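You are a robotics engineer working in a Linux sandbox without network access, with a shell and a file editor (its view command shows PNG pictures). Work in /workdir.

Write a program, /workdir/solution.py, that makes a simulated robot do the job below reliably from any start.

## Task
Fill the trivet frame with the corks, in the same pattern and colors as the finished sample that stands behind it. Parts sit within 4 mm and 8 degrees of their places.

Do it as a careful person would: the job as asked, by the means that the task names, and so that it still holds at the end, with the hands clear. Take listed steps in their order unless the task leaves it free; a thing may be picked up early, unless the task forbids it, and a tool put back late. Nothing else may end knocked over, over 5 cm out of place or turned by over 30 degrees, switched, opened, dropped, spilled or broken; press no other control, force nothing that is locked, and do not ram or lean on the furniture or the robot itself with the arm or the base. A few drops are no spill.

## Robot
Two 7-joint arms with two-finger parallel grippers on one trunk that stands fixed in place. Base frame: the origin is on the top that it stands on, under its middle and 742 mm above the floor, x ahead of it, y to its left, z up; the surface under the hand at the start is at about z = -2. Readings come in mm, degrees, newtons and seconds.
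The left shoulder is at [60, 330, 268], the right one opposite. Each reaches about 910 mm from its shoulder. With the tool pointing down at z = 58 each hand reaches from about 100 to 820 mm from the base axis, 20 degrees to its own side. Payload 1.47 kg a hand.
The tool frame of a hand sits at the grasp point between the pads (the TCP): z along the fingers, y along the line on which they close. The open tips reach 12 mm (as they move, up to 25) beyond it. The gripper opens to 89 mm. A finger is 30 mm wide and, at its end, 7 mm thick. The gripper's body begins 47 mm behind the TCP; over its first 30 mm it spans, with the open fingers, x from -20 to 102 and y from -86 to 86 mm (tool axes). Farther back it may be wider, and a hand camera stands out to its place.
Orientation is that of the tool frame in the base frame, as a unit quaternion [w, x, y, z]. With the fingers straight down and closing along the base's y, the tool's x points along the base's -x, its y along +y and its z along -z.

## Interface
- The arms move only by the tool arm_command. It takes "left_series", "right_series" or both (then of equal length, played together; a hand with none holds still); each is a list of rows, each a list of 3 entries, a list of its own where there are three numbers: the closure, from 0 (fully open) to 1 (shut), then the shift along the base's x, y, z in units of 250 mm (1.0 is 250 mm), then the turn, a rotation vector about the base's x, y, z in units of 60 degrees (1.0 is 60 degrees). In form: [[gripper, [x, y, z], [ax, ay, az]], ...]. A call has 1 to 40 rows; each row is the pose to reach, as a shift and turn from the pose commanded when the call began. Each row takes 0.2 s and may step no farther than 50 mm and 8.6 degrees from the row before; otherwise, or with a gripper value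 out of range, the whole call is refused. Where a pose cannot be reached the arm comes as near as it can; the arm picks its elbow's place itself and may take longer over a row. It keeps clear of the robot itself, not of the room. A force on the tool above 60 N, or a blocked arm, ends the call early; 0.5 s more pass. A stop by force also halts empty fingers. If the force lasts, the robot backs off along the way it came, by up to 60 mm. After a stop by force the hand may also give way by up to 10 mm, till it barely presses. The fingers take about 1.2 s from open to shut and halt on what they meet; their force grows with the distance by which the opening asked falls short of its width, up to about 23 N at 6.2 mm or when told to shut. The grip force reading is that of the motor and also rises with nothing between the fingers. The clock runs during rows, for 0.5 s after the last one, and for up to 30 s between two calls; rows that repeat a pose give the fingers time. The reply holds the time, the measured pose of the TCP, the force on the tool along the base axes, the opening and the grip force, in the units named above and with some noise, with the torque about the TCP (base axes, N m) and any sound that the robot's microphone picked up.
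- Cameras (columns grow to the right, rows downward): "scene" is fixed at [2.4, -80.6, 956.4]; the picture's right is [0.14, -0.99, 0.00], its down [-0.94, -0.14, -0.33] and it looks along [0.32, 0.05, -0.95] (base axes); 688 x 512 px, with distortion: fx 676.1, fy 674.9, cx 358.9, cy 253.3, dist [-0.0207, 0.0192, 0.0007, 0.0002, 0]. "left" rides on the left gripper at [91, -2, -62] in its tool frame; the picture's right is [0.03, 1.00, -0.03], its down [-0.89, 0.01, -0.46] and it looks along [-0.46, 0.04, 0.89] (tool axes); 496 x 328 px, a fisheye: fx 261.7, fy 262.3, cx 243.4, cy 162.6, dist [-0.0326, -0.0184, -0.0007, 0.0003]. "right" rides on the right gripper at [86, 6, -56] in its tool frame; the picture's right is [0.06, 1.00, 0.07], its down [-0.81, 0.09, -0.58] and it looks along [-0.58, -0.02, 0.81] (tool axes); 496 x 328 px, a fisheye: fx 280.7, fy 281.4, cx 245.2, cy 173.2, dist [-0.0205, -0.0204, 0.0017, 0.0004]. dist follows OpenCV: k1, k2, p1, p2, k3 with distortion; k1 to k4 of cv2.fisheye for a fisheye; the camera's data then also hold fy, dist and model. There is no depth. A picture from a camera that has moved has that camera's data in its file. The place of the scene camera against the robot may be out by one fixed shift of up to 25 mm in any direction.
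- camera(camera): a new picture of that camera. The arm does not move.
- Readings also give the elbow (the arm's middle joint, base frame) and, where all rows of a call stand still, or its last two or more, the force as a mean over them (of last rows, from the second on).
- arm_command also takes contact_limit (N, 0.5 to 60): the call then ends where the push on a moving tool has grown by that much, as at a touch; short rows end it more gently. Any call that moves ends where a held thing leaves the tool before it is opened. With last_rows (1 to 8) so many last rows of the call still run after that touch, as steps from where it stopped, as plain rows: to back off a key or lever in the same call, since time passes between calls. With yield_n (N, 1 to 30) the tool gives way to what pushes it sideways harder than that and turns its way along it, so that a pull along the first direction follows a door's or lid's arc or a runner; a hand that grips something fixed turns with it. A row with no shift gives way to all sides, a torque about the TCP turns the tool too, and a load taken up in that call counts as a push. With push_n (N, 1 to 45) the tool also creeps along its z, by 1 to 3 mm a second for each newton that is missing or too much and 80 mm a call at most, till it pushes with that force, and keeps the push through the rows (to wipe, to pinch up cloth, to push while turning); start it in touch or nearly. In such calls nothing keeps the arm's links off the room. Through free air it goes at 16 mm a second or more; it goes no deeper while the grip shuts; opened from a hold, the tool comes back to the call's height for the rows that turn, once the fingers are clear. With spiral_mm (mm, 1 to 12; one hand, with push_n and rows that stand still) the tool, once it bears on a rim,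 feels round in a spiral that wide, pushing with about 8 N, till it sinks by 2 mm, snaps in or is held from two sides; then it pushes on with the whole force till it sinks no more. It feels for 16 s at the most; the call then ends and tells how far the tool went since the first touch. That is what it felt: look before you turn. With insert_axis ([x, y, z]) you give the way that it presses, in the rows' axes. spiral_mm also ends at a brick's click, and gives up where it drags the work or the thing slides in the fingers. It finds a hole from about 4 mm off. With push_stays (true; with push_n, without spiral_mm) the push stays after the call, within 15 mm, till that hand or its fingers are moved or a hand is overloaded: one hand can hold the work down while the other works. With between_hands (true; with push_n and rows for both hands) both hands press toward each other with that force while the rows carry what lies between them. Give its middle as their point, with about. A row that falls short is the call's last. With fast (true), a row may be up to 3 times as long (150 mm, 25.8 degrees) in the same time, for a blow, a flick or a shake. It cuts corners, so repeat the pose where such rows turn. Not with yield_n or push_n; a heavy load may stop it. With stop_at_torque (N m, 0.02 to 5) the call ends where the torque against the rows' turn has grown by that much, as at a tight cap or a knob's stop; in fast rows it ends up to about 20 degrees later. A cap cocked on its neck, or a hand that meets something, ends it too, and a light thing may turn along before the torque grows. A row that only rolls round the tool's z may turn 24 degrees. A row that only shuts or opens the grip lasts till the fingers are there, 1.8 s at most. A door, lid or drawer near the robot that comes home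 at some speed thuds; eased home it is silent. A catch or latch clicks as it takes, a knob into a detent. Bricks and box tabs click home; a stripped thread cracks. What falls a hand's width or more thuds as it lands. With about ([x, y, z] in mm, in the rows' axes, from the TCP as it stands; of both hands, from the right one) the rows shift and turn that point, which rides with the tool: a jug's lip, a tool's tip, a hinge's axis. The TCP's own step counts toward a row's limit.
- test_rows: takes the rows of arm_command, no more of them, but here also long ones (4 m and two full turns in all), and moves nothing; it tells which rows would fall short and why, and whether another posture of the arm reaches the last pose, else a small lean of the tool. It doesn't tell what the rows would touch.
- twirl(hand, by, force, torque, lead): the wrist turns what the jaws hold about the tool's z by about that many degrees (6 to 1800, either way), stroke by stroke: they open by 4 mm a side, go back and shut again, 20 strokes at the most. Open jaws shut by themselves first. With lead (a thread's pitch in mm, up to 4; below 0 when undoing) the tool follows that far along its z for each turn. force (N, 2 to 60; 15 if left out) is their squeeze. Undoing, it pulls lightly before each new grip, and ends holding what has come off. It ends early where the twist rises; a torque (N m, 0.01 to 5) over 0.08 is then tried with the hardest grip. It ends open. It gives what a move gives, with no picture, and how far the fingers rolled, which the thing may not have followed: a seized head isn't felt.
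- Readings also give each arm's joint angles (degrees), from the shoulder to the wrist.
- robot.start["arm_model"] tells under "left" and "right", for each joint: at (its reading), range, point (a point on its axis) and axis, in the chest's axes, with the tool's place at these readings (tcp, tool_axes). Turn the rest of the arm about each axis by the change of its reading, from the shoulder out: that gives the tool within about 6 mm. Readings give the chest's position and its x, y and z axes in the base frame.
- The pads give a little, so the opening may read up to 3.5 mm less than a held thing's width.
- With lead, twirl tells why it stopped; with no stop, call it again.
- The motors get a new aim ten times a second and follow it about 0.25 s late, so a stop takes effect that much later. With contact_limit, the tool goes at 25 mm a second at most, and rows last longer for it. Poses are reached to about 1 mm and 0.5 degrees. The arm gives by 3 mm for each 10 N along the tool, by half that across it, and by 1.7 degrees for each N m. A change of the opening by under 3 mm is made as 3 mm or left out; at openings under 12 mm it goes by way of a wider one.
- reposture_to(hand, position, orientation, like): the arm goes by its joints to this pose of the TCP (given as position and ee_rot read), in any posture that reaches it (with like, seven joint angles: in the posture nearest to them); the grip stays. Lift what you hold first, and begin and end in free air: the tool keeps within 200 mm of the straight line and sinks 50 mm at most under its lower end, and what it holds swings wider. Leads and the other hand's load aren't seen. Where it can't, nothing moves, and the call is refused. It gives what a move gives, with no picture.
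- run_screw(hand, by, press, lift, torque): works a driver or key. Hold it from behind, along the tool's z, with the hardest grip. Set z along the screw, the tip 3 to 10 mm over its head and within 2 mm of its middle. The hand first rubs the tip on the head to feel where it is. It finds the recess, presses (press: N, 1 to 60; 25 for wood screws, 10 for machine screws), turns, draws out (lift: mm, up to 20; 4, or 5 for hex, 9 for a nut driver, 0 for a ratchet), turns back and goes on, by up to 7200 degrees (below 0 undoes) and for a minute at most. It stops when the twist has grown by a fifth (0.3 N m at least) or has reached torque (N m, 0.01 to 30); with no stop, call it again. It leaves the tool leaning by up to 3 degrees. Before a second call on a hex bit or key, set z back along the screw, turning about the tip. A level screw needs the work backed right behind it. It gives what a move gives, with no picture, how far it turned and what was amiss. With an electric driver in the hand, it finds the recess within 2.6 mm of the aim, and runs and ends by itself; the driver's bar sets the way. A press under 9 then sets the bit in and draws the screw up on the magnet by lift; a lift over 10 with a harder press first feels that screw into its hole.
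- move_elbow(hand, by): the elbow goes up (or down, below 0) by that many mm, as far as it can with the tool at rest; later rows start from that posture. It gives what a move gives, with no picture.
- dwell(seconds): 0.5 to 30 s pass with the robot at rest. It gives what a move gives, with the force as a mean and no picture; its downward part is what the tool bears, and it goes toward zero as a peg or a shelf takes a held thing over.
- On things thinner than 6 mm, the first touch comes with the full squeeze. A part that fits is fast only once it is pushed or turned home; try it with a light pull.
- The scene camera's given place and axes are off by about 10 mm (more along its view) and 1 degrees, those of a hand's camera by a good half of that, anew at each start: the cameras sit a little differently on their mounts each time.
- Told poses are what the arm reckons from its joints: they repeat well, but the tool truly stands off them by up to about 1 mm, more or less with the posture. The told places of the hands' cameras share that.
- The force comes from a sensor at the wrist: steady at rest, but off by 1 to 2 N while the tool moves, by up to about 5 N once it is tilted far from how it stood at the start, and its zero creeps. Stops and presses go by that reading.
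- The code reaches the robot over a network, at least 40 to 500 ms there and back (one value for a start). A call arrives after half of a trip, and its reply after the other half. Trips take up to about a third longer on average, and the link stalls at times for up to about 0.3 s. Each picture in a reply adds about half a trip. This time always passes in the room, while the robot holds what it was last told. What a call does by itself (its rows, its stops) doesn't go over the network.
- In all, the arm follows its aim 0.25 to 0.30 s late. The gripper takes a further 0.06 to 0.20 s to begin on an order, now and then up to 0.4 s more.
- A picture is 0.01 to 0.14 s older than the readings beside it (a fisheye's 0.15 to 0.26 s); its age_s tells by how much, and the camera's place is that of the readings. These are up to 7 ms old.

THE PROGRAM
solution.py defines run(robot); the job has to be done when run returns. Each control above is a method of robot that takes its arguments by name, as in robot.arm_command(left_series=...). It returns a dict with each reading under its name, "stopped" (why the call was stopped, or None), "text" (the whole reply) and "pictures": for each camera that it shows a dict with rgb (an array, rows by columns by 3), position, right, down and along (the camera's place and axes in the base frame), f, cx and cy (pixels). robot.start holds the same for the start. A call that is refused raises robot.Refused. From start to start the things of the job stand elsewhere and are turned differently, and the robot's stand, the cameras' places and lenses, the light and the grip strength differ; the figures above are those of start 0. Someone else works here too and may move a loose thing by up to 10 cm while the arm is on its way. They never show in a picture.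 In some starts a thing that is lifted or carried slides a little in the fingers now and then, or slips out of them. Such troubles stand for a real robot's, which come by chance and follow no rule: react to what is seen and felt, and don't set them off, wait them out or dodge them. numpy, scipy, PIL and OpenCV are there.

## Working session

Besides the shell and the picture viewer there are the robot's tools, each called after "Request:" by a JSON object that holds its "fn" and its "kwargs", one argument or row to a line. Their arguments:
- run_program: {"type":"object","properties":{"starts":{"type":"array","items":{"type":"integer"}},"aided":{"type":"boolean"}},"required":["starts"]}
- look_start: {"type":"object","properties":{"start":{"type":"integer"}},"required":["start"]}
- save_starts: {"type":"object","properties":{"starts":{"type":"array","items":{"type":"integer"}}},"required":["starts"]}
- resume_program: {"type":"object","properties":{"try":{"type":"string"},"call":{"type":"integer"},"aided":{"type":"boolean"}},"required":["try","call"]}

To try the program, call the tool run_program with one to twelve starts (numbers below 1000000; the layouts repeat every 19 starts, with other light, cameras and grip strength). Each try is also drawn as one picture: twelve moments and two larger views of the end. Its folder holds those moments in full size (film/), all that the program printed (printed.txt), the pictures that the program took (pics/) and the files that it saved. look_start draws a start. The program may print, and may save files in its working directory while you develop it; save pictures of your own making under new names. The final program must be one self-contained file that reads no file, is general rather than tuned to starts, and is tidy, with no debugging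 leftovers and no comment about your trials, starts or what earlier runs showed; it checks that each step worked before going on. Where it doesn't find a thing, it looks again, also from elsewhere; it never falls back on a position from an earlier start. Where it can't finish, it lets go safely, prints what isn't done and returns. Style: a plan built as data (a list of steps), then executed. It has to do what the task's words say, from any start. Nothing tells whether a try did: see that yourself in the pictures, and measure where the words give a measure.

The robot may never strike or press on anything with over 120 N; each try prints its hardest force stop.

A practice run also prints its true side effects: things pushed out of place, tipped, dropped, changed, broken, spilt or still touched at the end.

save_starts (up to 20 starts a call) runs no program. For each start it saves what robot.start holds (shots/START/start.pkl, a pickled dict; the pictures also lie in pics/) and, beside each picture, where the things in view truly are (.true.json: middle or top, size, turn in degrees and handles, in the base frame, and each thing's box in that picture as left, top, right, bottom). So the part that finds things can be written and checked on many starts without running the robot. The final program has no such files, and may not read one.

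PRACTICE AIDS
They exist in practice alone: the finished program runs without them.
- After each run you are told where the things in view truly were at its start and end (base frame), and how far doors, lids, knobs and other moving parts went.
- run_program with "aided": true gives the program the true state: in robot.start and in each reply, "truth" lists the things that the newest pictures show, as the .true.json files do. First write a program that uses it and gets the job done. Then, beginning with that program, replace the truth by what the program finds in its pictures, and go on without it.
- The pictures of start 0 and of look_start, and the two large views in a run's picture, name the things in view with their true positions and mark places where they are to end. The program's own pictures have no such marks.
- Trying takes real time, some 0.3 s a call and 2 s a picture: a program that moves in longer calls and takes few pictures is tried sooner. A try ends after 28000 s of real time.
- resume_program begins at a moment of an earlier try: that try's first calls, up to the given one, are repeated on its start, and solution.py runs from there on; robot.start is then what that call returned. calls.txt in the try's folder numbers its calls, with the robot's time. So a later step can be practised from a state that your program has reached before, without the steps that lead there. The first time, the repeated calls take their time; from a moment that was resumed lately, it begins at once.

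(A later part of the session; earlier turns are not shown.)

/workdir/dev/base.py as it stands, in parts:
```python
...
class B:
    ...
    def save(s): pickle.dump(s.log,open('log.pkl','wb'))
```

```bash
cd /workdir/runs/004_start0; grep -E "^(rel|l t|\{)" printed.txt | sed 's/ q \[.*\] \(None\|stopped\)/ \1/' | cut -c1-200 | head -72; grep "^{" printed.txt | cut -c1-600;  python3 -c "
import pickle
from PIL import Image, ImageDraw
L=pickle.load(open('log.pkl','rb'))
im=Image.new('RGB',(496*4,328*2))
for s,l in enumerate(L[:6]+L[10:]):
    a=Image.fromarray(l[2]['rgb']); ImageDraw.Draw(a).text((5,5),l[0],fill=(0,255,0))
    im.paste(a,(496*(s%4),328*(s//4)))
im.save('/tmp/m0.png')
im=Image.new('RGB',(458*4,341*2))
for k,s in enumerate([19,38,23,26,45,32,51,35]):
    a=Image.open(f'/workdir/shots/{s}/pics/000_scene.png').convert('RGB').resize((458,341)); ImageDraw.Draw(a).text((5,5),str(s),fill=(0,255,0))
    im.paste(a,(458*(k%4),341*(k//4)))
im.save('/tmp/m1.png')
"
```

```text
l t 1.4 to [339.2  67.9 248. ] at [338.5, 68.2, 247.9] rerr [0.03 0.34 0.13] w 88.8 0.1 F [-0.2, -0.3, -0.3] None [] 0.7
l t 4.5 to [339.2  67.9 138. ] at [339.9, 67.2, 138.8] rerr [ 0.32 -0.02 -0.26] w 88.8 0.1 F [0.1, -0.3, -0.3] None [] 1.3
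l t 7.5 to [339.2  67.9  98. ] at [339.0, 68.1, 97.3] rerr [ 0.21 -0.25 -0.1 ] w 88.8 0.1 F [0.1, 0.0, -0.1] None [] 1.4
rel [0. 0. 0.] 1 0 [0. 0. 0.] {} err [ 0.1 -0.2  0.2] [-0.  -0.1 -0.1] None
rel [0. 0. 0.] 1 4 [0. 0. 0.] {} err [0. 0. 0.] [ 0.   0.1 -0. ] None
rel [0.  0.2 0. ] 1 0 [0. 0. 0.] {} err [ 0.  -0.2  0. ] [0. 0. 0.] None
rel [0.  0.2 0. ] 1 0 [0. 0. 0.] {} err [ 0.   0.9 -0.1] [0. 0. 0.] None
rel [0.  0.2 0. ] 1 0 [0. 0. 0.] {} err [ 0.  -0.3  0.1] [-0.  -0.1  0. ] None
rel [0.  0.2 0. ] 1 0 [0. 0. 0.] {} err [ 0.  -0.2  0. ] [ 0.   0.1 -0. ] None
rel [ 0.  -0.2  0. ] 1 0 [0. 0. 0.] {} err [0.  0.2 0. ] [0. 0. 0.] None
rel [ 0.  -0.2  0. ] 1 0 [0. 0. 0.] {} err [0.  0.2 0. ] [0. 0. 0.] None
rel [ 0.  -0.2  0. ] 1 0 [0. 0. 0.] {} err [0.  0.2 0. ] [0. 0. 0.] None
rel [0.  0.5 0. ] 1 0 [0. 0. 0.] {} err [ 0.  -0.5  0. ] [0. 0. 0.] None
rel [0.  0.5 0. ] 1 0 [0. 0. 0.] {} err [ 0.  -0.5  0. ] [0. 0. 0.] None
rel [ 0.  -0.5  0. ] 1 0 [0. 0. 0.] {} err [0.  0.5 0. ] [0. 0. 0.] None
rel [ 0.  -0.5  0. ] 1 0 [0. 0. 0.] {} err [0.  0.5 0. ] [0. 0. 0.] None
rel [0. 1. 0.] 1 0 [0. 0. 0.] {} err [ 0. -1.  0.] [0. 0. 0.] None
rel [0. 1. 0.] 1 0 [0. 0. 0.] {} err [-0.3  0.1 -0.2] [0. 0. 0.] None
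rel [ 0. -1.  0.] 1 0 [0. 0. 0.] {} err [0.  0.9 0. ] [0. 0. 0.] None
rel [ 0. -1.  0.] 1 0 [0. 0. 0.] {} err [ 0.2 -0.3  0. ] [-0.  -0.1  0. ] None
rel [0. 2. 0.] 1 0 [0. 0. 0.] {} err [-0.3  0.2 -0.1] [ 0.   0.1 -0. ] None
rel [ 0. -2.  0.] 1 0 [0. 0. 0.] {} err [ 0.6 -0.3 -0.1] [-0.  -0.1  0. ] None
rel [0.3 0.  0. ] 1 0 [0. 0. 0.] {} err [-0.4  0.  -0.1] [ 0.   0.1 -0. ] None
rel [0.3 0.  0. ] 1 0 [0. 0. 0.] {} err [-0.3  0.   0. ] [0. 0. 0.] None
rel [0.3 0.  0. ] 1 0 [0. 0. 0.] {} err [0.6 0.2 0. ] [-0.  -0.1  0. ] None
rel [-0.3  0.   0. ] 1 0 [0. 0. 0.] {} err [-0.5 -0.2  0.1] [ 0.   0.1 -0. ] None
rel [-0.3  0.   0. ] 1 0 [0. 0. 0.] {} err [0.4 0.1 0.1] [0. 0. 0.] None
rel [-0.3  0.   0. ] 1 0 [0. 0. 0.] {} err [0.3 0.  0. ] [0. 0. 0.] None
rel [0. 0. 0.] 1 0 [0.  0.  0.3] {} err [0. 0. 0.] [ 0.   0.  -0.3] None
rel [0. 0. 0.] 1 0 [0.  0.  0.3] {} err [ 0.   0.  -0.1] [0.  0.  0.2] None
rel [0. 0. 0.] 1 0 [ 0.   0.  -0.3] {} err [0. 0. 0.] [0.  0.  0.3] None
rel [0. 0. 0.] 1 0 [ 0.   0.  -0.3] {} err [0. 0. 0.] [-0.  -0.  -0.2] None
rel [ 0.  0. -1.] 1 0 [0. 0. 0.] {} err [-0.1  0.  -0.2] [0. 0. 0.] None
rel [ 0.  0. -1.] 1 0 [0. 0. 0.] {} err [-0.1  0.1 -0.1] [0. 0. 0.] None
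rel [ 0.  0. -2.] 1 0 [0. 0. 0.] {} err [0.2 0.2 0.7] [0. 0. 0.] None
rel [ 0.  0. -2.] 1 0 [0. 0. 0.] {} err [-0.4 -0.2  0.2] [0. 0. 0.] None
rel [ 0.  0. -4.] 1 0 [0. 0. 0.] {} err [ 0.3 -0.1 -0.3] [0. 0. 0.] None
rel [ 0.  0. -4.] 1 0 [0. 0. 0.] {} err [-0.8 -0.5 -0.6] [0. 0. 0.] None
rel [ 0.  0. -8.] 1 0 [0. 0. 0.] {} err [0.2 0.1 0.3] [0. 0. 0.] None
rel [ 0.  0. 22.] 1 0 [0. 0. 0.] {} err [0.2 0.2 0.5] [0. 0. 0.] None
rel [  0.   0. -15.] 10 0 [0. 0. 0.] {} err [ 0.4 -0.4 -0.3] [0. 0. 0.] None
rel [ 0.  0. 15.] 10 0 [0. 0. 0.] {} err [-0.3  0.5 -0.4] [-0.  -0.1  0. ] None
rel [  0.   0. -15.] 10 0 [0. 0. 0.] {} err [ 0.  -0.1  0.2] [ 0.   0.1 -0. ] None
rel [ 0.  0. 15.] 10 0 [0. 0. 0.] {} err [ 0.  -0.2 -0.2] [0. 0. 0.] None
rel [  0.   0. -15.] 10 0 [0. 0. 0.] {'contact_limit': 3} err [0.2 0.2 0.3] [0. 0. 0.] None
rel [ 0.  0. 15.] 10 0 [0. 0. 0.] {'contact_limit': 3} err [-0.5  0.1 -0.2] [0. 0. 0.] None
rel [  0.   0. -15.] 10 0 [0. 0. 0.] {'contact_limit': 3} err [ 0.5 -0.1  0.4] [0. 0. 0.] None
rel [ 0.  0. 15.] 10 0 [0. 0. 0.] {'contact_limit': 3} err [-0.5  0.3 -0.3] [-0.  -0.1  0. ] None
rel [  0.   0. -15.] 3 5 [0. 0. 0.] {} err [ 0.4 -0.3  0.3] [0. 0. 0.] None
rel [ 0.  0. 15.] 3 5 [0. 0. 0.] {} err [-0.3  0.3 -0.2] [ 0.   0.1 -0. ] None
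rel [  0.   0. -15.] 3 5 [0. 0. 0.] {} err [ 0.5 -0.7  0.5] [-0.  -0.1  0. ] None
rel [ 0.  0. 15.] 3 5 [0. 0. 0.] {} err [-0.4  0.5 -0.8] [ 0.   0.1 -0. ] None
l t 70.1 to [343. 265. 147.] at [342.0, 265.7, 147.7] rerr [-0.24  0.34  0.05] w 88.8 0.0 F [-0.2, 0.2, -0.4] None [] 0.8
l t 71.8 to [343. 265.  77.] at [343.8, 264.5, 76.9] rerr [-0.23  0.11  0.05] w 59.9 0.1 F [0.2, 0.1, 0.0] None [] 0.7
l t 73.4 to [343. 265.  44.] at [342.8, 265.0, 43.8] rerr [ 0.23 -0.11  0.05] w 59.9 0.1 F [-0.1, -0.2, -0.1] None [] 0.7
l t 75.3 to None at [342.8, 264.8, 43.8] rerr None w 43.7 22.5 F [0.0, -0.2, 0.0] None [] 1.5
l t 76.5 to [343. 265. 107.] at [343.2, 264.4, 107.2] rerr [0.23 0.   0.05] w 43.7 22.1 F [0.2, 0.1, -0.6] None [] 0.9
l t 78.9 to [328.3  69.6  88. ] at [328.6, 70.8, 87.5] rerr [-0.02 -0.23 -0.1 ] w 43.7 22.1 F [-0.2, 0.1, 0.0] None [] 1.7
l t 80.5 to [328.3  69.6  64. ] at [328.5, 68.5, 64.3] rerr [-0.2   0.36 -0.1 ] w 43.7 22.9 F [0.1, 0.2, -0.1] None [] 1.1
l t 81.3 to [328.3  69.6  64. ] at [328.7, 69.7, 64.3] rerr [-0.02 -0.23 -0.1 ] w 43.7 22.8 F [-0.4, -0.3, -0.1] None [] 0.8
l t 84.6 to [328.3  69.6  44. ] at [328.0, 69.7, 47.7] rerr [-0.02 -0.23 -0.1 ] w 43.7 22.8 F [0.1, 0.0, 0.0] stopped in row 13 (left hand): the force on the tool changed by as much as was asked; the 
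l t 85.8 to None at [328.0, 69.7, 47.7] rerr None w 47.6 0.1 F [0.2, 0.0, -0.1] None [] 0.6
l t 86.8 to [328.3  69.6  98. ] at [327.8, 69.6, 97.7] rerr [-0.2   0.36  0.36] w 47.6 0.1 F [0.3, -0.2, -0.3] None [] 0.7
l t 88.9 to [393. 266. 147.] at [393.0, 267.1, 147.7] rerr [ 0.34  0.01 -0.18] w 87.6 0.1 F [-0.2, -0.1, -0.1] None [] 0.8
l t 90.6 to [393. 266.  77.] at [392.9, 265.4, 76.5] rerr [ 0.   -0.23 -0.06] w 59.6 0.0 F [0.1, -0.1, 0.3] None [] 0.7
l t 92.2 to [393. 266.  44.] at [393.5, 265.0, 44.4] rerr [-0.12  0.23 -0.06] w 59.6 0.0 F [-0.2, 0.0, 0.0] None [] 0.6
l t 94.1 to None at [393.4, 265.0, 44.5] rerr None w 43.7 22.3 F [-0.3, -0.1, 0.1] None [] 1.5
l t 95.3 to [393. 266. 107.] at [392.8, 266.0, 107.1] rerr [-0.12  0.11 -0.06] w 43.7 23.1 F [-0.3, -0.1, -0.3] None [] 0.8
l t 97.1 to [350.1  66.2  88. ] at [350.1, 65.8, 87.4] rerr [-0.11  0.01  0.25] w 43.7 22.3 F [0.1, -0.1, -0.3] None [] 1.3
l t 97.9 to [350.1  66.2  64. ] at [350.3, 66.8, 64.2] rerr [ 0.08 -0.47 -0.1 ] w 43.7 22.6 F [-0.4, 0.2, 0.3] None [] 0.6
l t 98.7 to [350.1  66.2  64. ] at [350.2, 66.9, 64.4] rerr [ 0.01  0.11 -0.1 ] w 43.7 23.2 F [-0.4, 0.0, -0.1] None [] 0.7
l t 100.9 to [350.1  66.2  44. ] at [350.7, 66.5, 56.0] rerr [-0.    0.   -0.21] w 43.7 22.7 F [0.0, -0.2, -0.2] stopped in row 7 (left hand): the force on the tool changed by as much as was asked; th
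{'stopped': None, 'text': 'every row is in reach', 'every row is in reach': '', 'truth': [{'name': 'trivet frame', 'centre': [339.0, 68.0, 10.0], 'size': [164.0, 164.0, 24.0], 'yaw': -99.0, 'tilt': 0, 'foot_top_z': [-2.0, 22.0]}, {'name': 'plain cork', 'centre': [442.0, 274.0, 17.0], 'size': [44.0, 21.0, 21.0], 'yaw': 91.0, 'tilt': 0, 'foot_top_z': [6.0, 27.0]}, {'name': 'plain cork', 'centre': [439.0, 350.0, 17.0], 'size': [44.0, 21.0, 21.0], 'yaw': 92.0, 'tilt': 0, 'foot_top_z': [6.0, 27.0]}, {'name': 'stained cork', 'centre': [394.0, -246.0, 17.0], 'size': [44.0, 21.0, 21.0], 'yaw': 92.0, '
{'stopped': None, 'text': 'every row is in reach', 'every row is in reach': '', 'truth': [{'name': 'trivet frame', 'centre': [339.0, 68.0, 10.0], 'size': [164.0, 164.0, 24.0], 'yaw': -99.0, 'tilt': 0, 'foot_top_z': [-2.0, 22.0]}, {'name': 'plain cork', 'centre': [442.0, 274.0, 17.0], 'size': [44.0, 21.0, 21.0], 'yaw': 91.0, 'tilt': 0, 'foot_top_z': [6.0, 27.0]}, {'name': 'plain cork', 'centre': [439.0, 350.0, 17.0], 'size': [44.0, 21.0, 21.0], 'yaw': 92.0, 'tilt': 0, 'foot_top_z': [6.0, 27.0]}, {'name': 'stained cork', 'centre': [394.0, -246.0, 17.0], 'size': [44.0, 21.0, 21.0], 'yaw': 92.0, '
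```

View /tmp/m0.png

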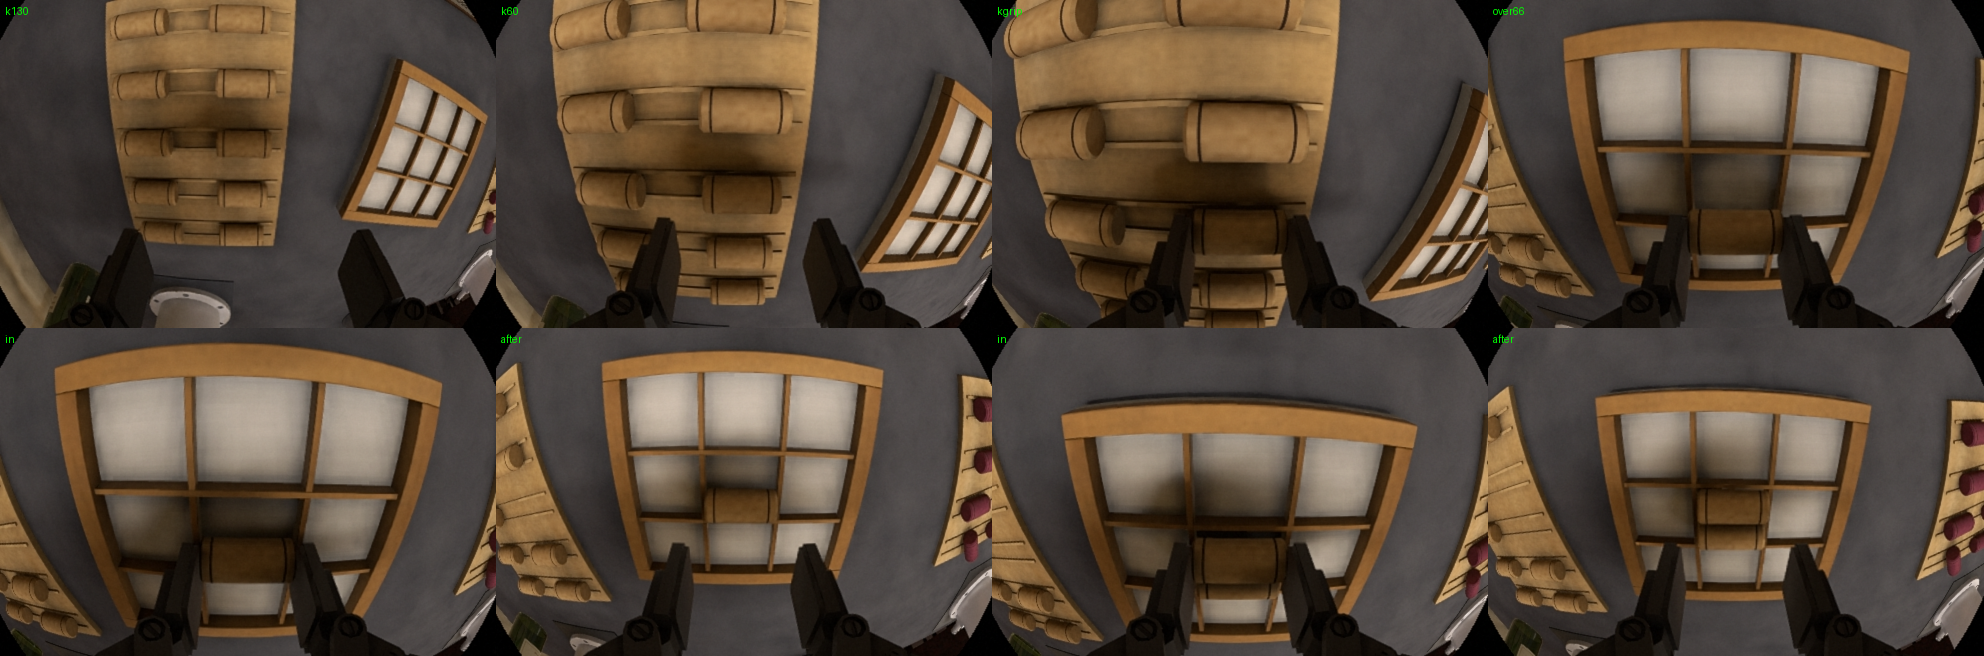

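View /tmp/m1.png

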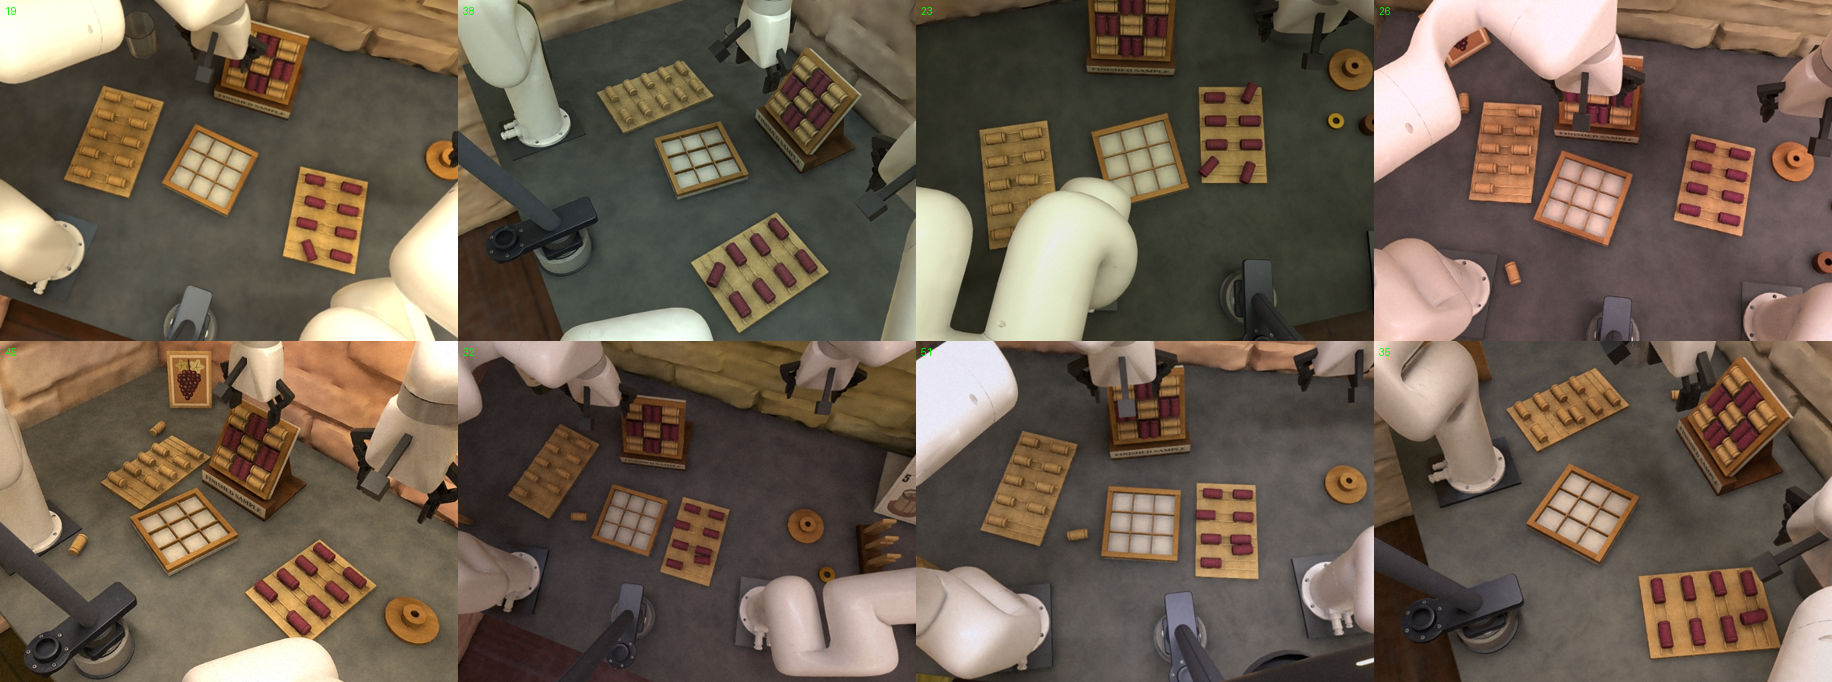

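```bash
cd /workdir
cat > dev/kin.py <<'EOF'
import numpy as np, cv2
from scipy.optimize import least_squares
from scipy.spatial.transform import Rotation as Rot
def turn(v): return cv2.Rodrigues(np.radians(np.asarray(v,float)))[0]
def pointing_down(yaw): return turn([0,0,yaw])@np.diag([1.,-1,-1])
class Kin:
    def __init__(s,model,chest):
        s.at=np.array(model['at']); s.lim=np.array(model['range']); s.pt=np.array(model['point'])+chest; s.ax=np.array(model['axis'])
        s.tcp=np.array(model['tcp'])+chest; s.R=np.array(model['tool_axes']).T; s.sense=np.sign(s.ax[0,2])
    def fk(s,q):
        R=np.eye(3); t=np.zeros(3); P=[];A=[]
        for p,a,d in zip(s.pt,s.ax,q-s.at):
            P.append(R@p+t); A.append(R@a); M=turn(a*d); t=t+R@(p-M@p); R=R@M
        return R@s.tcp+t,R@s.R,np.array(P),np.array(A)
    def ik(s,pos,R,seed,margin=7):
        w=np.array([.3,.3,1,.3,.5,.3,.5])*.02
        def f(q):
            p,M,_,_=s.fk(q); return np.r_[p-pos,4*np.degrees(cv2.Rodrigues(M@R.T)[0].ravel()),w*(q-seed)]
        def J(q):
            p,M,P,A=s.fk(q); return np.vstack([np.radians(np.cross(A,p-P)).T,4*A.T,np.diag(w)])
        lo,hi=s.lim[:,0]+margin,s.lim[:,1]-margin
        r=least_squares(f,np.clip(seed,lo+1,hi-1),J,bounds=(lo,hi),max_nfev=80,ftol=1e-4)
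        return r.x,np.linalg.norm(r.fun[:6])
    def seed(s,pos,yaw,wrist,wrap=0):
        az=np.degrees(np.arctan2(*(pos-s.pt[0])[1::-1]))
        q7=(-s.sense*(yaw-az)-wrist+180)%360-180
        if wrap: q7-=360*np.sign(q7)
        return np.array([s.sense*az,-10,0,150,wrist,35*np.cos(np.radians(wrist)),q7])
EOF
cat > /tmp/t.py <<'EOF'
import sys; sys.path.insert(0,'dev')
from kin import *
import pickle,time
np.set_printoptions(precision=0,suppress=True,linewidth=200)
d=pickle.load(open('shots/0/start.pkl','rb'))
k=Kin(d['arm_model']['left'],np.array(d['chest position']))
print(k.fk(np.array([39.0, -10.1, 20.3, 165.3, 8.1, 25.0, 43.0]))[0])
t=time.time()
for r in [110,150,200,230,260,350,450]:
  for z in [42,100]:
    for wr in [0,90,160]:
        pos=np.array([60+r,330,z]); q,e=k.ik(pos,pointing_down(0),k.seed(pos,0,wr)); 
        if e<1: print(r,z,wr,q,'elbow',k.fk(q)[2][3]-[60,330,0],'wrist',k.fk(q)[2][4]-[60,330,0])
for r in [280,350,450,520]:
  for z in [42,100,260]:
        pos=np.array([60+r,330,z]); q,e=k.ik(pos,pointing_down(180),k.seed(pos,180,0),15); print('in',r,z,q,round(e,1),k.fk(q)[2][3]-[60,330,0])
print(time.time()-t)
EOF
python3 /tmp/t.py
```

```text
[216.  88.  37.]
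110 42 90 [  44.  -21.  -30.  172.  158.  -28. -144.] elbow [-27.  63. 557.] wrist [172. -45. 289.]
110 42 160 [  25.  -18.  -18.  171.  168.  -26. -161.] elbow [-31.  32. 562.] wrist [182. -25. 289.]
110 100 90 [  46.  -38.  -28.  170.  157.  -47. -140.] elbow [-81. 120. 528.] wrist [168. -49. 347.]
110 100 160 [  25.  -32.  -16.  168.  168.  -44. -159.] elbow [-97.  62. 542.] wrist [181. -27. 347.]
150 42 90 [  37.  -10.  -31.  163.  168.  -26. -163.] elbow [ 10.  26. 564.] wrist [223. -22. 289.]
150 42 160 [  37.  -10.  -31.  163.  168.  -26. -163.] elbow [ 10.  26. 564.] wrist [223. -22. 289.]
150 100 90 [  35.  -24.  -26.  161.  164.  -41. -157.] elbow [-47.  62. 555.] wrist [220. -30. 347.]
150 100 160 [  28.  -22.  -21.  161.  168.  -41. -162.] elbow [-49.  48. 557.] wrist [222. -23. 347.]
200 42 90 [ -86.    5.   91.  154.  168.  -27. -165.] elbow [ 54.  24. 560.] wrist [273. -20. 289.]
200 42 160 [  95.  -19.  -81.  157.  143.  -32. -133.] elbow [ 59.  82. 548.] wrist [252. -55. 289.]
200 100 0 [ 46. -74. -55. 174. -54.  77.  41.] elbow [-160.  225.  379.] wrist [142.  49. 347.]
200 100 90 [  42.  -13.  -36.  152.  168.  -39. -164.] elbow [  3.  39. 563.] wrist [273. -21. 347.]
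200 100 160 [  42.  -13.  -36.  152.  168.  -39. -164.] elbow [  3.  39. 563.] wrist [273. -21. 347.]
230 42 0 [ 38. -33. -53. 174. -46.  37.  30.] elbow [-78. 115. 531.] wrist [165.  38. 289.]
230 42 90 [ -47.    7.   51.  148.  168.  -28. -165.] elbow [ 78.  23. 554.] wrist [304. -19. 289.]
230 42 160 [ -47.    7.   51.  148.  168.  -28. -165.] elbow [ 78.  23. 554.] wrist [304. -19. 289.]
230 100 0 [  0. -40.  -0. 173.   0.  47.   0.] elbow [-148.    0.  526.] wrist [154.   0. 347.]
230 100 90 [  63.   -9.  -58.  146.  168.  -40. -165.] elbow [ 31.  37. 562.] wrist [303. -20. 347.]
230 100 160 [  63.   -9.  -58.  146.  168.  -40. -165.] elbow [ 31.  37. 562.] wrist [303. -20. 347.]
260 42 0 [  0. -17.  -0. 171.   0.  26.   0.] elbow [-35.   0. 563.] wrist [184.   0. 289.]
260 42 90 [ -29.   11.   34.  141.  168.  -30. -166.] elbow [100.  23. 547.] wrist [334. -18. 289.]
260 42 160 [ -29.   11.   34.  141.  168.  -30. -166.] elbow [100.  23. 547.] wrist [334. -18. 289.]
260 100 0 [  0. -31.  -0. 168.   0.  43.   0.] elbow [-105.    0.  546.] wrist [184.   0. 347.]
260 100 90 [ 103.  -51.  -78.  147.  122.  -64. -113.] elbow [100. 202. 462.] wrist [290. -70. 347.]
260 100 160 [  99.  -31.  -81.  143.  138.  -50. -131.] elbow [ 74. 134. 523.] wrist [310. -57. 347.]
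350 42 0 [  0.  -0.   0. 154.   0.  26.   0.] elbow [ 52.   0. 561.] wrist [274.   0. 289.]
350 42 90 [ -0.  -0.   0. 154.   0.  26.   0.] elbow [ 52.   0. 561.] wrist [274.   0. 289.]
350 42 160 [ -14.   23.   18.  122.  168.  -37. -168.] elbow [161.  24. 517.] wrist [424. -16. 289.]
350 100 0 [  0. -10.   0. 152.   0.  39.   0.] elbow [ -1.   0. 565.] wrist [274.   0. 347.]
350 100 90 [ -25.   17.   29.  120.  168.  -45. -168.] elbow [131.  31. 533.] wrist [424. -16. 347.]
350 100 160 [ -25.   17.   29.  120.  168.  -45. -168.] elbow [131.  31. 533.] wrist [424. -16. 347.]
450 42 0 [  0.  15.   0. 133.   0.  32.   0.] elbow [126.   0. 537.] wrist [374.   0. 289.]
450 42 90 [ 17.  16. -17. 133.   8.  32.  -6.] elbow [126. -23. 537.] wrist [374.  -8. 289.]
450 42 160 [ -11.   39.   17.   95.  166.  -48. -168.] elbow [223.  29. 463.] wrist [524. -16. 289.]
450 100 0 [  0.   7.   0. 131.   0.  42.   0.] elbow [ 89.   0. 552.] wrist [374.   0. 347.]
450 100 90 [  7.   7.  -7. 131.   1.  42.  -1.] elbow [ 89.  -4. 552.] wrist [374.  -1. 347.]
450 100 160 [ -14.   34.   21.   94.  166.  -55. -168.] elbow [204.  32. 482.] wrist [524. -16. 347.]
in 280 42 [  44.  -18.  -51.  166.  -30.   29. -159.] 0.1 [-14.  69. 557.]
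in 280 100 [  34.  -31.  -38.  164.  -27.   45. -160.] 0.0 [-77.  93. 540.]
in 280 260 [  35.  -45.  -27.  145.  -19.   78. -160.] 0.0 [-129.  122.  507.]
in 350 42 [  89.  -13.  -93.  153.  -27.   30. -160.] 0.0 [ 51.  71. 552.]
in 350 100 [  60.  -20.  -61.  150.  -27.   43. -160.] 0.0 [  1.  90. 551.]
in 350 260 [  49.  -33.  -40.  134.  -22.   74. -160.] 0.0 [-59. 118. 534.]
in 450 42 [ -47.   22.   47.  132.  -28.   36. -160.] 0.0 [125.  80. 526.]
in 450 100 [ -68.   21.   70.  130.  -27.   46. -160.] 0.0 [ 90.  93. 536.]
in 450 260 [  85.  -25.  -74.  116.  -25.   73. -160.] 0.0 [ 40. 114. 540.]
in 520 42 [ -37.   32.   39.  116.  -29.   43. -160.] 0.0 [171.  87. 495.]
in 520 100 [ -47.   29.   52.  114.  -29.   51. -160.] 0.0 [145.  96. 509.]
in 520 260 [ -65.   28.   79.  100.  -28.   76. -160.] 0.0 [108. 111. 522.]
0.29225611686706543
```

```bash
cd /workdir; cat > dev/base2.py <<'EOF'
import pickle,time
np.set_printoptions(precision=1,suppress=True,linewidth=220)
class A:
    def __init__(s,robot,h,log):
        s.r=robot; s.h=h; s.st=dict(robot.start); s.g=0.; s.log=log
        s.k=Kin(robot.start['arm_model'][h],np.array(robot.start['chest position'])); s.p=s.pos(); s.R=s.rot()
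    def pos(s): return np.array(s.st[s.h+'_position'])
    def rot(s): return Rot.from_quat(s.st[s.h+'_ee_rot'],scalar_first=True).as_matrix()
    def rep(s,tag,r):
        s.st.update(r); h=s.h
        print(tag,r['t'],s.p,'err',s.pos()-s.p,'w',r[h+'_width'],'F',r[h+'_contact_force'],'q',np.round(r[h+'_joint angles']).astype(int),'elb',np.round(r[h+'_elbow']),(r['stopped'] or '')[:90],[l for l in r['text'].split('\n')[18:] if not l.startswith(('chest','stopped'))])
    def go(s,p,yaw,wr=0,margin=7,wrap=0):
        p=np.array(p,float); R=pointing_down(yaw); q,e=s.k.ik(p,R,s.k.seed(p,yaw,wr,wrap),margin); print('  want',q,round(e,1))
        try: r=s.r.reposture_to(hand=s.h,position=p.tolist(),orientation=Rot.from_matrix(R).as_quat(scalar_first=True).tolist(),like=q.tolist())
        except s.r.Refused as x: print('refused',x); return
        s.p=p;s.R=R;s.rep('go',r)
    def mv(s,p=None,yaw=None,w=None,step=20,hold=0,**kw):
        if w is not None: s.g=float(np.clip(1-w/88.8,0,1))
        p=s.p if p is None else np.array(p,float); R=s.R if yaw is None else pointing_down(yaw)
        d=p-s.p; rv=Rot.from_matrix(R@s.R.T).as_rotvec(degrees=True)
        n=min(int(max(1,np.ceil(np.linalg.norm(d)/step),np.ceil(np.linalg.norm(rv)/8))),40-hold)
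        r=s.r.arm_command(**{s.h+'_series':[[s.g,(d*k/n/250).tolist(),(rv*k/n/60).tolist()] for k in list(range(1,n+1))+[n]*hold]},**kw)
        s.st.update(r)
        if r['stopped']: p=s.p+d*((s.pos()-s.p)@d)/(d@d+1e-9)
        s.p=p;s.R=R;s.rep('mv',r); return r['stopped']
    def pic(s,tag):
        r=s.r.camera(camera=s.h); s.log.append((tag,s.h,r['pictures'][s.h],{k:v for k,v in s.st.items() if k not in('pictures','text')},r.get('truth'))); return r
EOF
cat dev/kin.py dev/base2.py > solution.py; cat >> solution.py <<'EOF'
def run(robot):
    log=[]; b=A(robot,'left',log); T=robot.start['truth']
    c=np.array([339.2,67.9]); a=-8.7; z0=-2
    u=np.array([np.cos(np.radians(a)),np.sin(np.radians(a)),0]); v=np.array([-u[1],u[0],0])
    P=lambda x,y,z: np.array([c[0],c[1],z0+z])+x*u+y*v
    try:
        b.go([330,200,300],-30); b.go([330,200,250],-30,160)
        for r,yaw in [(230,0),(170,0),(120,0)]:
            b.go([60+r,320,130],yaw,160); b.mv([60+r,320,60],w=56); b.mv([60+r,320,130])
        b.mv(P(0,0,110),a); b.mv(P(0,0,60)); b.mv(P(0,0,200))
        b.go([330,200,250],-30); b.go([440,350,130],180,0,15); b.mv([440,350,60]); b.mv([440,350,110]); b.mv(P(0,0,110),a+180)
        ck=[(i,t) for i,t in enumerate(T) if t['name']=='plain cork']
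        for (i,k),(x,y),off,lim in [(ck[4],(-47.8,-47.8),1.2,2),(ck[2],(-47.8,47.8),-2.0,2),(ck[3],(47.8,47.8),1.5,2),(ck[5],(0,0),-1.3,8),(ck[0],(47.8,-47.8),2.0,8)]:
            p=np.array(k['centre']); ky=(k['yaw']%180)-90
            b.go(p+[0,0,100],ky); b.mv(p+[0,0,29],w=60,step=10); b.mv(w=36); b.mv(p+[0,0,70])
            b.mv(P(x-11,y+off,70),a); b.pic('over'); print('OFFSET',off,lim)
            b.mv(P(x-11,y+off,51),step=1.5,contact_limit=lim); b.pic('in')
            b.mv(w=48); b.mv(P(x,y,110)); r=b.pic('after'); print(r['truth'][0]['centre'],r['truth'][i])
        i,k=ck[1]; p=np.array(k['centre']); ky=(k['yaw']%180)-90
        b.go(p+[0,0,100],ky+180,0,15); b.mv(p+[0,0,29],w=60,step=10); b.mv(w=36); b.mv(p+[0,0,70]); b.mv([330,200,87],270);b.mv([200,120,87],270)
        r=robot.arm_command(left_series=[[b.g if j<2 else .3,[0,-j*20/250,0],[0,0,0]] for j in range(1,8)]); print(r['text'].split('\n')[18:])
        for _ in range(3): print(robot.camera(camera='scene')['truth'][i]); robot.dwell(seconds=1)
    finally: pickle.dump(log,open('log.pkl','wb')); print('\n'*3000)
EOF
```

```text
(no output)
```

Request:
{"fn": "run_program", "kwargs": {
  "starts": [0],
  "aided": true
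}}

```text
start 0: the program ran to its end; ended at 144 s after 87 calls; force stops 0; side effects: ct cork2 is still touched; picture: runs/006_start0/film.png
truly, at the start (base frame, mm): trivet frame middle [339.0, 68.0, 10.0], turned -99.0 degrees; plain cork middle [442.0, 274.0, 17.0], turned 91.0 degrees; plain cork middle [439.0, 350.0, 17.0], turned 92.0 degrees; stained cork middle [394.0, -246.0, 17.0], turned 92.0 degrees; stained cork middle [387.0, -164.0, 17.0], turned 94.0 degrees; plain cork middle [393.0, 266.0, 17.0], turned 92.0 degrees; plain cork middle [390.0, 349.0, 17.0], turned 92.0 degrees; stained cork middle [342.0, -250.0, 17.0], turned 94.0 degrees; stained cork middle [336.0, -177.0, 17.0], turned 92.0 degrees; plain cork middle [343.0, 265.0, 17.0], turned 92.0 degrees; plain cork middle [340.0, 347.0, 17.0], turned 92.0 degrees; stained cork middle [290.0, -256.0, 17.0], turned 96.0 degrees; stained cork middle [284.0, -172.0, 17.0], turned 94.0 degrees; plain cork middle [293.0, 263.0, 17.0], turned 92.0 degrees; plain cork middle [290.0, 345.0, 17.0], turned 92.0 degrees; stained cork middle [238.0, -258.0, 17.0], turned 93.0 degrees
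truly, at the end (base frame, mm): trivet frame middle [339.0, 68.0, 10.0], turned -99.0 degrees; plain cork middle [370.0, 18.0, 25.0], turned 82.0 degrees; plain cork middle [373.0, 270.0, 60.0], turned 132.0 degrees; stained cork middle [394.0, -246.0, 17.0], turned 92.0 degrees; stained cork middle [387.0, -164.0, 17.0], turned 94.0 degrees; plain cork middle [288.0, 122.0, 25.0], turned 82.0 degrees; plain cork middle [383.0, 109.0, 21.0], turned 82.0 degrees; stained cork middle [342.0, -250.0, 17.0], turned 94.0 degrees; stained cork middle [336.0, -177.0, 17.0], turned 92.0 degrees; plain cork middle [275.0, 30.0, 21.0], turned 81.0 degrees; plain cork middle [329.0, 69.0, 21.0], turned 82.0 degrees; stained cork middle [290.0, -256.0, 17.0], turned 96.0 degrees; stained cork middle [284.0, -172.0, 17.0], turned 94.0 degrees; plain cork middle [293.0, 263.0, 17.0], turned 92.0 degrees; plain cork middle [290.0, 345.0, 17.0], turned 92.0 degrees; stained cork middle [238.0, -258.0, 17.0], turned 93.0 degrees
```

```bash
cd /workdir/runs/005_start0; grep -v '^$' printed.txt | cut -c1-230 | sed 's/stopped in row \([0-9]*\) (left hand): the force.*/STOP \1/; s/ \[\]$//'
```

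```text
bash: cd: /workdir/runs/005_start0: No such file or directory
grep: printed.txt: No such file or directory
```

```bash
cd /workdir/runs/006_start0; grep -v '^$' printed.txt | cut -c1-290 | sed 's/stopped in row \([0-9]*\) (left hand): the force.*/STOP \1/; s/ \[\]$//; s/  */ /g; s/F \[[^]]*\]//' > /tmp/p.txt; head -24 /tmp/p.txt; grep -A1 -E "OFFSET|^\[" /tmp/p.txt | grep -v -e want -e '^--' | sed 's/ q \[.*\]//'| cut -c1-170; tail -12 /tmp/p.txt
```

```text
 want [ 25.7 -35.5 0. 136.6 0. 78.9 -4.3] 0.0
go 3.5 [330. 200. 300.] err [-0.3 -0.3 0.3] w 88.8  q [ 26 -36 0 137 0 79 -4] elb [-55. 386. 537.] 
 want [ 102.6 -13.6 -66.4 118.5 166.5 -67.6 -168. ] 0.0
go 9.9 [330. 200. 250.] err [-0.6 0.4 -0.4] w 88.8  q [ 104 -14 -67 119 166 -68 -167] elb [119. 370. 557.] 
 want [ 52.9 -12.3 -44.2 143.9 168. -45.6 -162.2] 0.0
go 11.7 [290. 320. 130.] err [0. 0.1 0. ] w 88.8  q [ 54 -13 -46 144 167 -46 -162] elb [ 73. 376. 562.] 
mv 13.4 [290. 320. 60.] err [-0.1 -0.5 0.1] w 56.0  q [ 106 -10 -96 148 162 -33 -155] elb [126. 371. 555.] 
mv 14.8 [290. 320. 130.] err [ 0. 0.1 -0.1] w 56.0  q [ 79 -25 -62 146 151 -50 -141] elb [ 87. 437. 545.] 
 want [ 34. -22.9 -22.9 155.2 168. -46.7 -159. ] 0.0
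go 16.4 [230. 320. 130.] err [-0.1 -0.5 -0.2] w 56.0  q [ 37 -24 -25 156 166 -47 -157] elb [ 14. 392. 555.] 
mv 17.9 [230. 320. 60.] err [0.2 0.4 0.2] w 56.0  q [ 56 -13 -44 160 162 -31 -152] elb [ 73. 376. 562.] 
mv 19.3 [230. 320. 130.] err [-0.3 0.3 -0.1] w 56.0  q [ 57 -30 -38 157 156 -50 -141] elb [ 28. 441. 542.] 
 want [ 31.7 -34.8 -16.3 164. 168. -50.3 -154.1] 0.0
refused it found no way there; nothing moved
mv 21.0 [180. 320. 60.] err [ 9.1 0. 12.8] w 56.0  q [ 56 -28 -36 168 154 -38 -135] elb [ 30. 430. 547.] ["left joints allow a turn about the tool's z of: [10.0, 0.0]"]
mv 23.1 [180. 320. 130.] err [ 9.3 -0.1 13.3] w 56.0  q [ 83 -59 -42 166 142 -69 -106] elb [ 67. 562. 454.] 
mv 26.8 [339.2 67.9 108. ] err [ 9.2 0.5 12.5] w 56.0  q [ 171 -40 -107 113 136 -62 -105] elb [267. 312. 481.] 
mv 28.1 [339.2 67.9 58. ] err [ 9.1 0. 12.4] w 56.0  q [ 175 -43 -113 116 131 -56 -101] elb [280. 301. 467.] 
mv 30.1 [339.2 67.9 198. ] err [ 9.2 0.2 13.5] w 56.0  q [ 166 -37 -98 105 142 -73 -110] elb [249. 323. 498.] 
 want [ 25.7 -35. 0. 144.5 0. 70.5 -4.3] 0.0
go 34.8 [330. 200. 250.] err [-0.4 0.6 0. ] w 56.0  q [ 25 -35 0 145 0 70 -4] elb [-54. 383. 538.] 
 want [-66.1 -18.3 62.6 143. 22.1 47.8 160. ] 0.0
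go 38.8 [440. 350. 130.] err [ 0.1 -0.4 -0.4] w 56.0  q [-64 -17 61 143 20 47 162] elb [ 75. 256. 556.] 
mv 40.4 [440. 350. 60.] err [ 0.2 -0.3 -0.5] w 56.0  q [-100 -14 99 146 25 34 158] elb [125. 261. 550.] 
OFFSET 1.2 2
mv 60.3 [274. 30.7 58.4] err [-0.2 -0.4 -0. ] w 43.7  STOP 8
[339.0, 68.0, 10.0] {'name': 'plain cork', 'centre': [275.0, 30.0, 21.0], 'size': [44.0, 21.0, 21.0], 'yaw': 81.0, 'tilt': 0, 'foot_top_z': [10.0, 32.0]}
OFFSET -2.0 2
mv 76.1 [288. 122.1 59. ] err [ 0.1 -0.3 -0. ] w 43.7  STOP 9
[339.0, 68.0, 10.0] {'name': 'plain cork', 'centre': [288.0, 122.0, 25.0], 'size': [44.0, 21.0, 21.0], 'yaw': 82.0, 'tilt': 13, 'foot_top_z': [10.0, 41.0]}
OFFSET 1.5 2
mv 91.2 [383. 111.1 61.4] err [-0. -0.3 -0. ] w 43.7  STOP 7
[339.0, 68.0, 10.0] {'name': 'plain cork', 'centre': [383.0, 109.0, 21.0], 'size': [44.0, 21.0, 21.0], 'yaw': 82.0, 'tilt': 0, 'foot_top_z': [11.0, 32.0]}
OFFSET -1.3 8
mv 106.7 [328.1 68.3 58.1] err [ 0.5 0. -0. ] w 43.7  STOP 10
[339.0, 68.0, 10.0] {'name': 'plain cork', 'centre': [329.0, 69.0, 21.0], 'size': [44.0, 21.0, 21.0], 'yaw': 82.0, 'tilt': 2, 'foot_top_z': [10.0, 32.0]}
OFFSET 2.0 8
mv 123.6 [368.6 17.1 59. ] err [ 0.5 -0.1 -0. ] w 43.7  STOP 10
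[339.0, 68.0, 10.0] {'name': 'plain cork', 'centre': [370.0, 18.0, 25.0], 'size': [44.0, 21.0, 21.0], 'yaw': 82.0, 'tilt': 13, 'foot_top_z': [10.0, 41.0]}
["left joints allow a turn about the tool's z of: [350.0, 0.0]", 'chest position: [0.1, 0.1, 267.8]', 'chest axes: [[1.0, 0.0, 0.0], [0.0, 1.0, 0.0], [0.0, 0.0, 1.0]]']
{'name': 'plain cork', 'centre': [373.0, 270.0, 60.0], 'size': [44.0, 21.0, 21.0], 'yaw': 132.0, 'tilt': 0, 'foot_top_z': [49.0, 71.0]}
[339.0, 68.0, 10.0] {'name': 'plain cork', 'centre': [370.0, 18.0, 25.0], 'size': [44.0, 21.0, 21.0], 'yaw': 82.0, 'tilt': 13, 'foot_top_z': [10.0, 41.0]}
 want [-71.8 -19. 68.8 143.9 24.9 46. 160. ] 0.0
go 129.8 [439. 350. 117.] err [ 0.4 0. -0.4] w 47.6  q [-71 -18 68 144 24 46 161] elb [ 82. 245. 553.] 
mv 132.0 [439. 350. 46.] err [0.5 0. 0. ] w 59.6  q [-106 -16 106 146 30 32 157] elb [135. 250. 545.] 
mv 133.8 [439. 350. 46.] err [ 0.1 -0.3 -0.1] w 43.7  q [-106 -16 106 146 30 32 157] elb [135. 251. 545.] ['right_elbow: [59.1, -527.9, 490.0]', "left joints allow a turn about the tool's z of: [350.0, -40.0]"]
mv 135.0 [439. 350. 87.] err [-0.4 -0.3 0.5] w 43.7  q [-84 -19 83 145 29 41 157] elb [103. 236. 547.] 
mv 136.9 [330. 200. 87.] err [58.5 79.8 0. ] w 43.7  q [ -80 -100 76 148 83 106 175] elb [ 60. 35. 227.] ["left joints allow a turn about the tool's z of: [360.0, 0.0]"]
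mv 137.9 [200. 120. 87.] err [172. 152.2 0.4] w 43.7  q [ -81 -116 72 150 88 121 175] elb [ 67. 54. 156.] ["left joints allow a turn about the tool's z of: [350.0, 0.0]"]
["left joints allow a turn about the tool's z of: [350.0, 0.0]", 'chest position: [0.1, 0.1, 267.8]', 'chest axes: [[1.0, 0.0, 0.0], [0.0, 1.0, 0.0], [0.0, 0.0, 1.0]]']
{'name': 'plain cork', 'centre': [373.0, 270.0, 60.0], 'size': [44.0, 21.0, 21.0], 'yaw': 132.0, 'tilt': 0, 'foot_top_z': [49.0, 71.0]}
{'name': 'plain cork', 'centre': [373.0, 270.0, 60.0], 'size': [44.0, 21.0, 21.0], 'yaw': 132.0, 'tilt': 0, 'foot_top_z': [49.0, 71.0]}
{'name': 'plain cork', 'centre': [373.0, 270.0, 60.0], 'size': [44.0, 21.0, 21.0], 'yaw': 132.0, 'tilt': 0, 'foot_top_z': [49.0, 71.0]}
```

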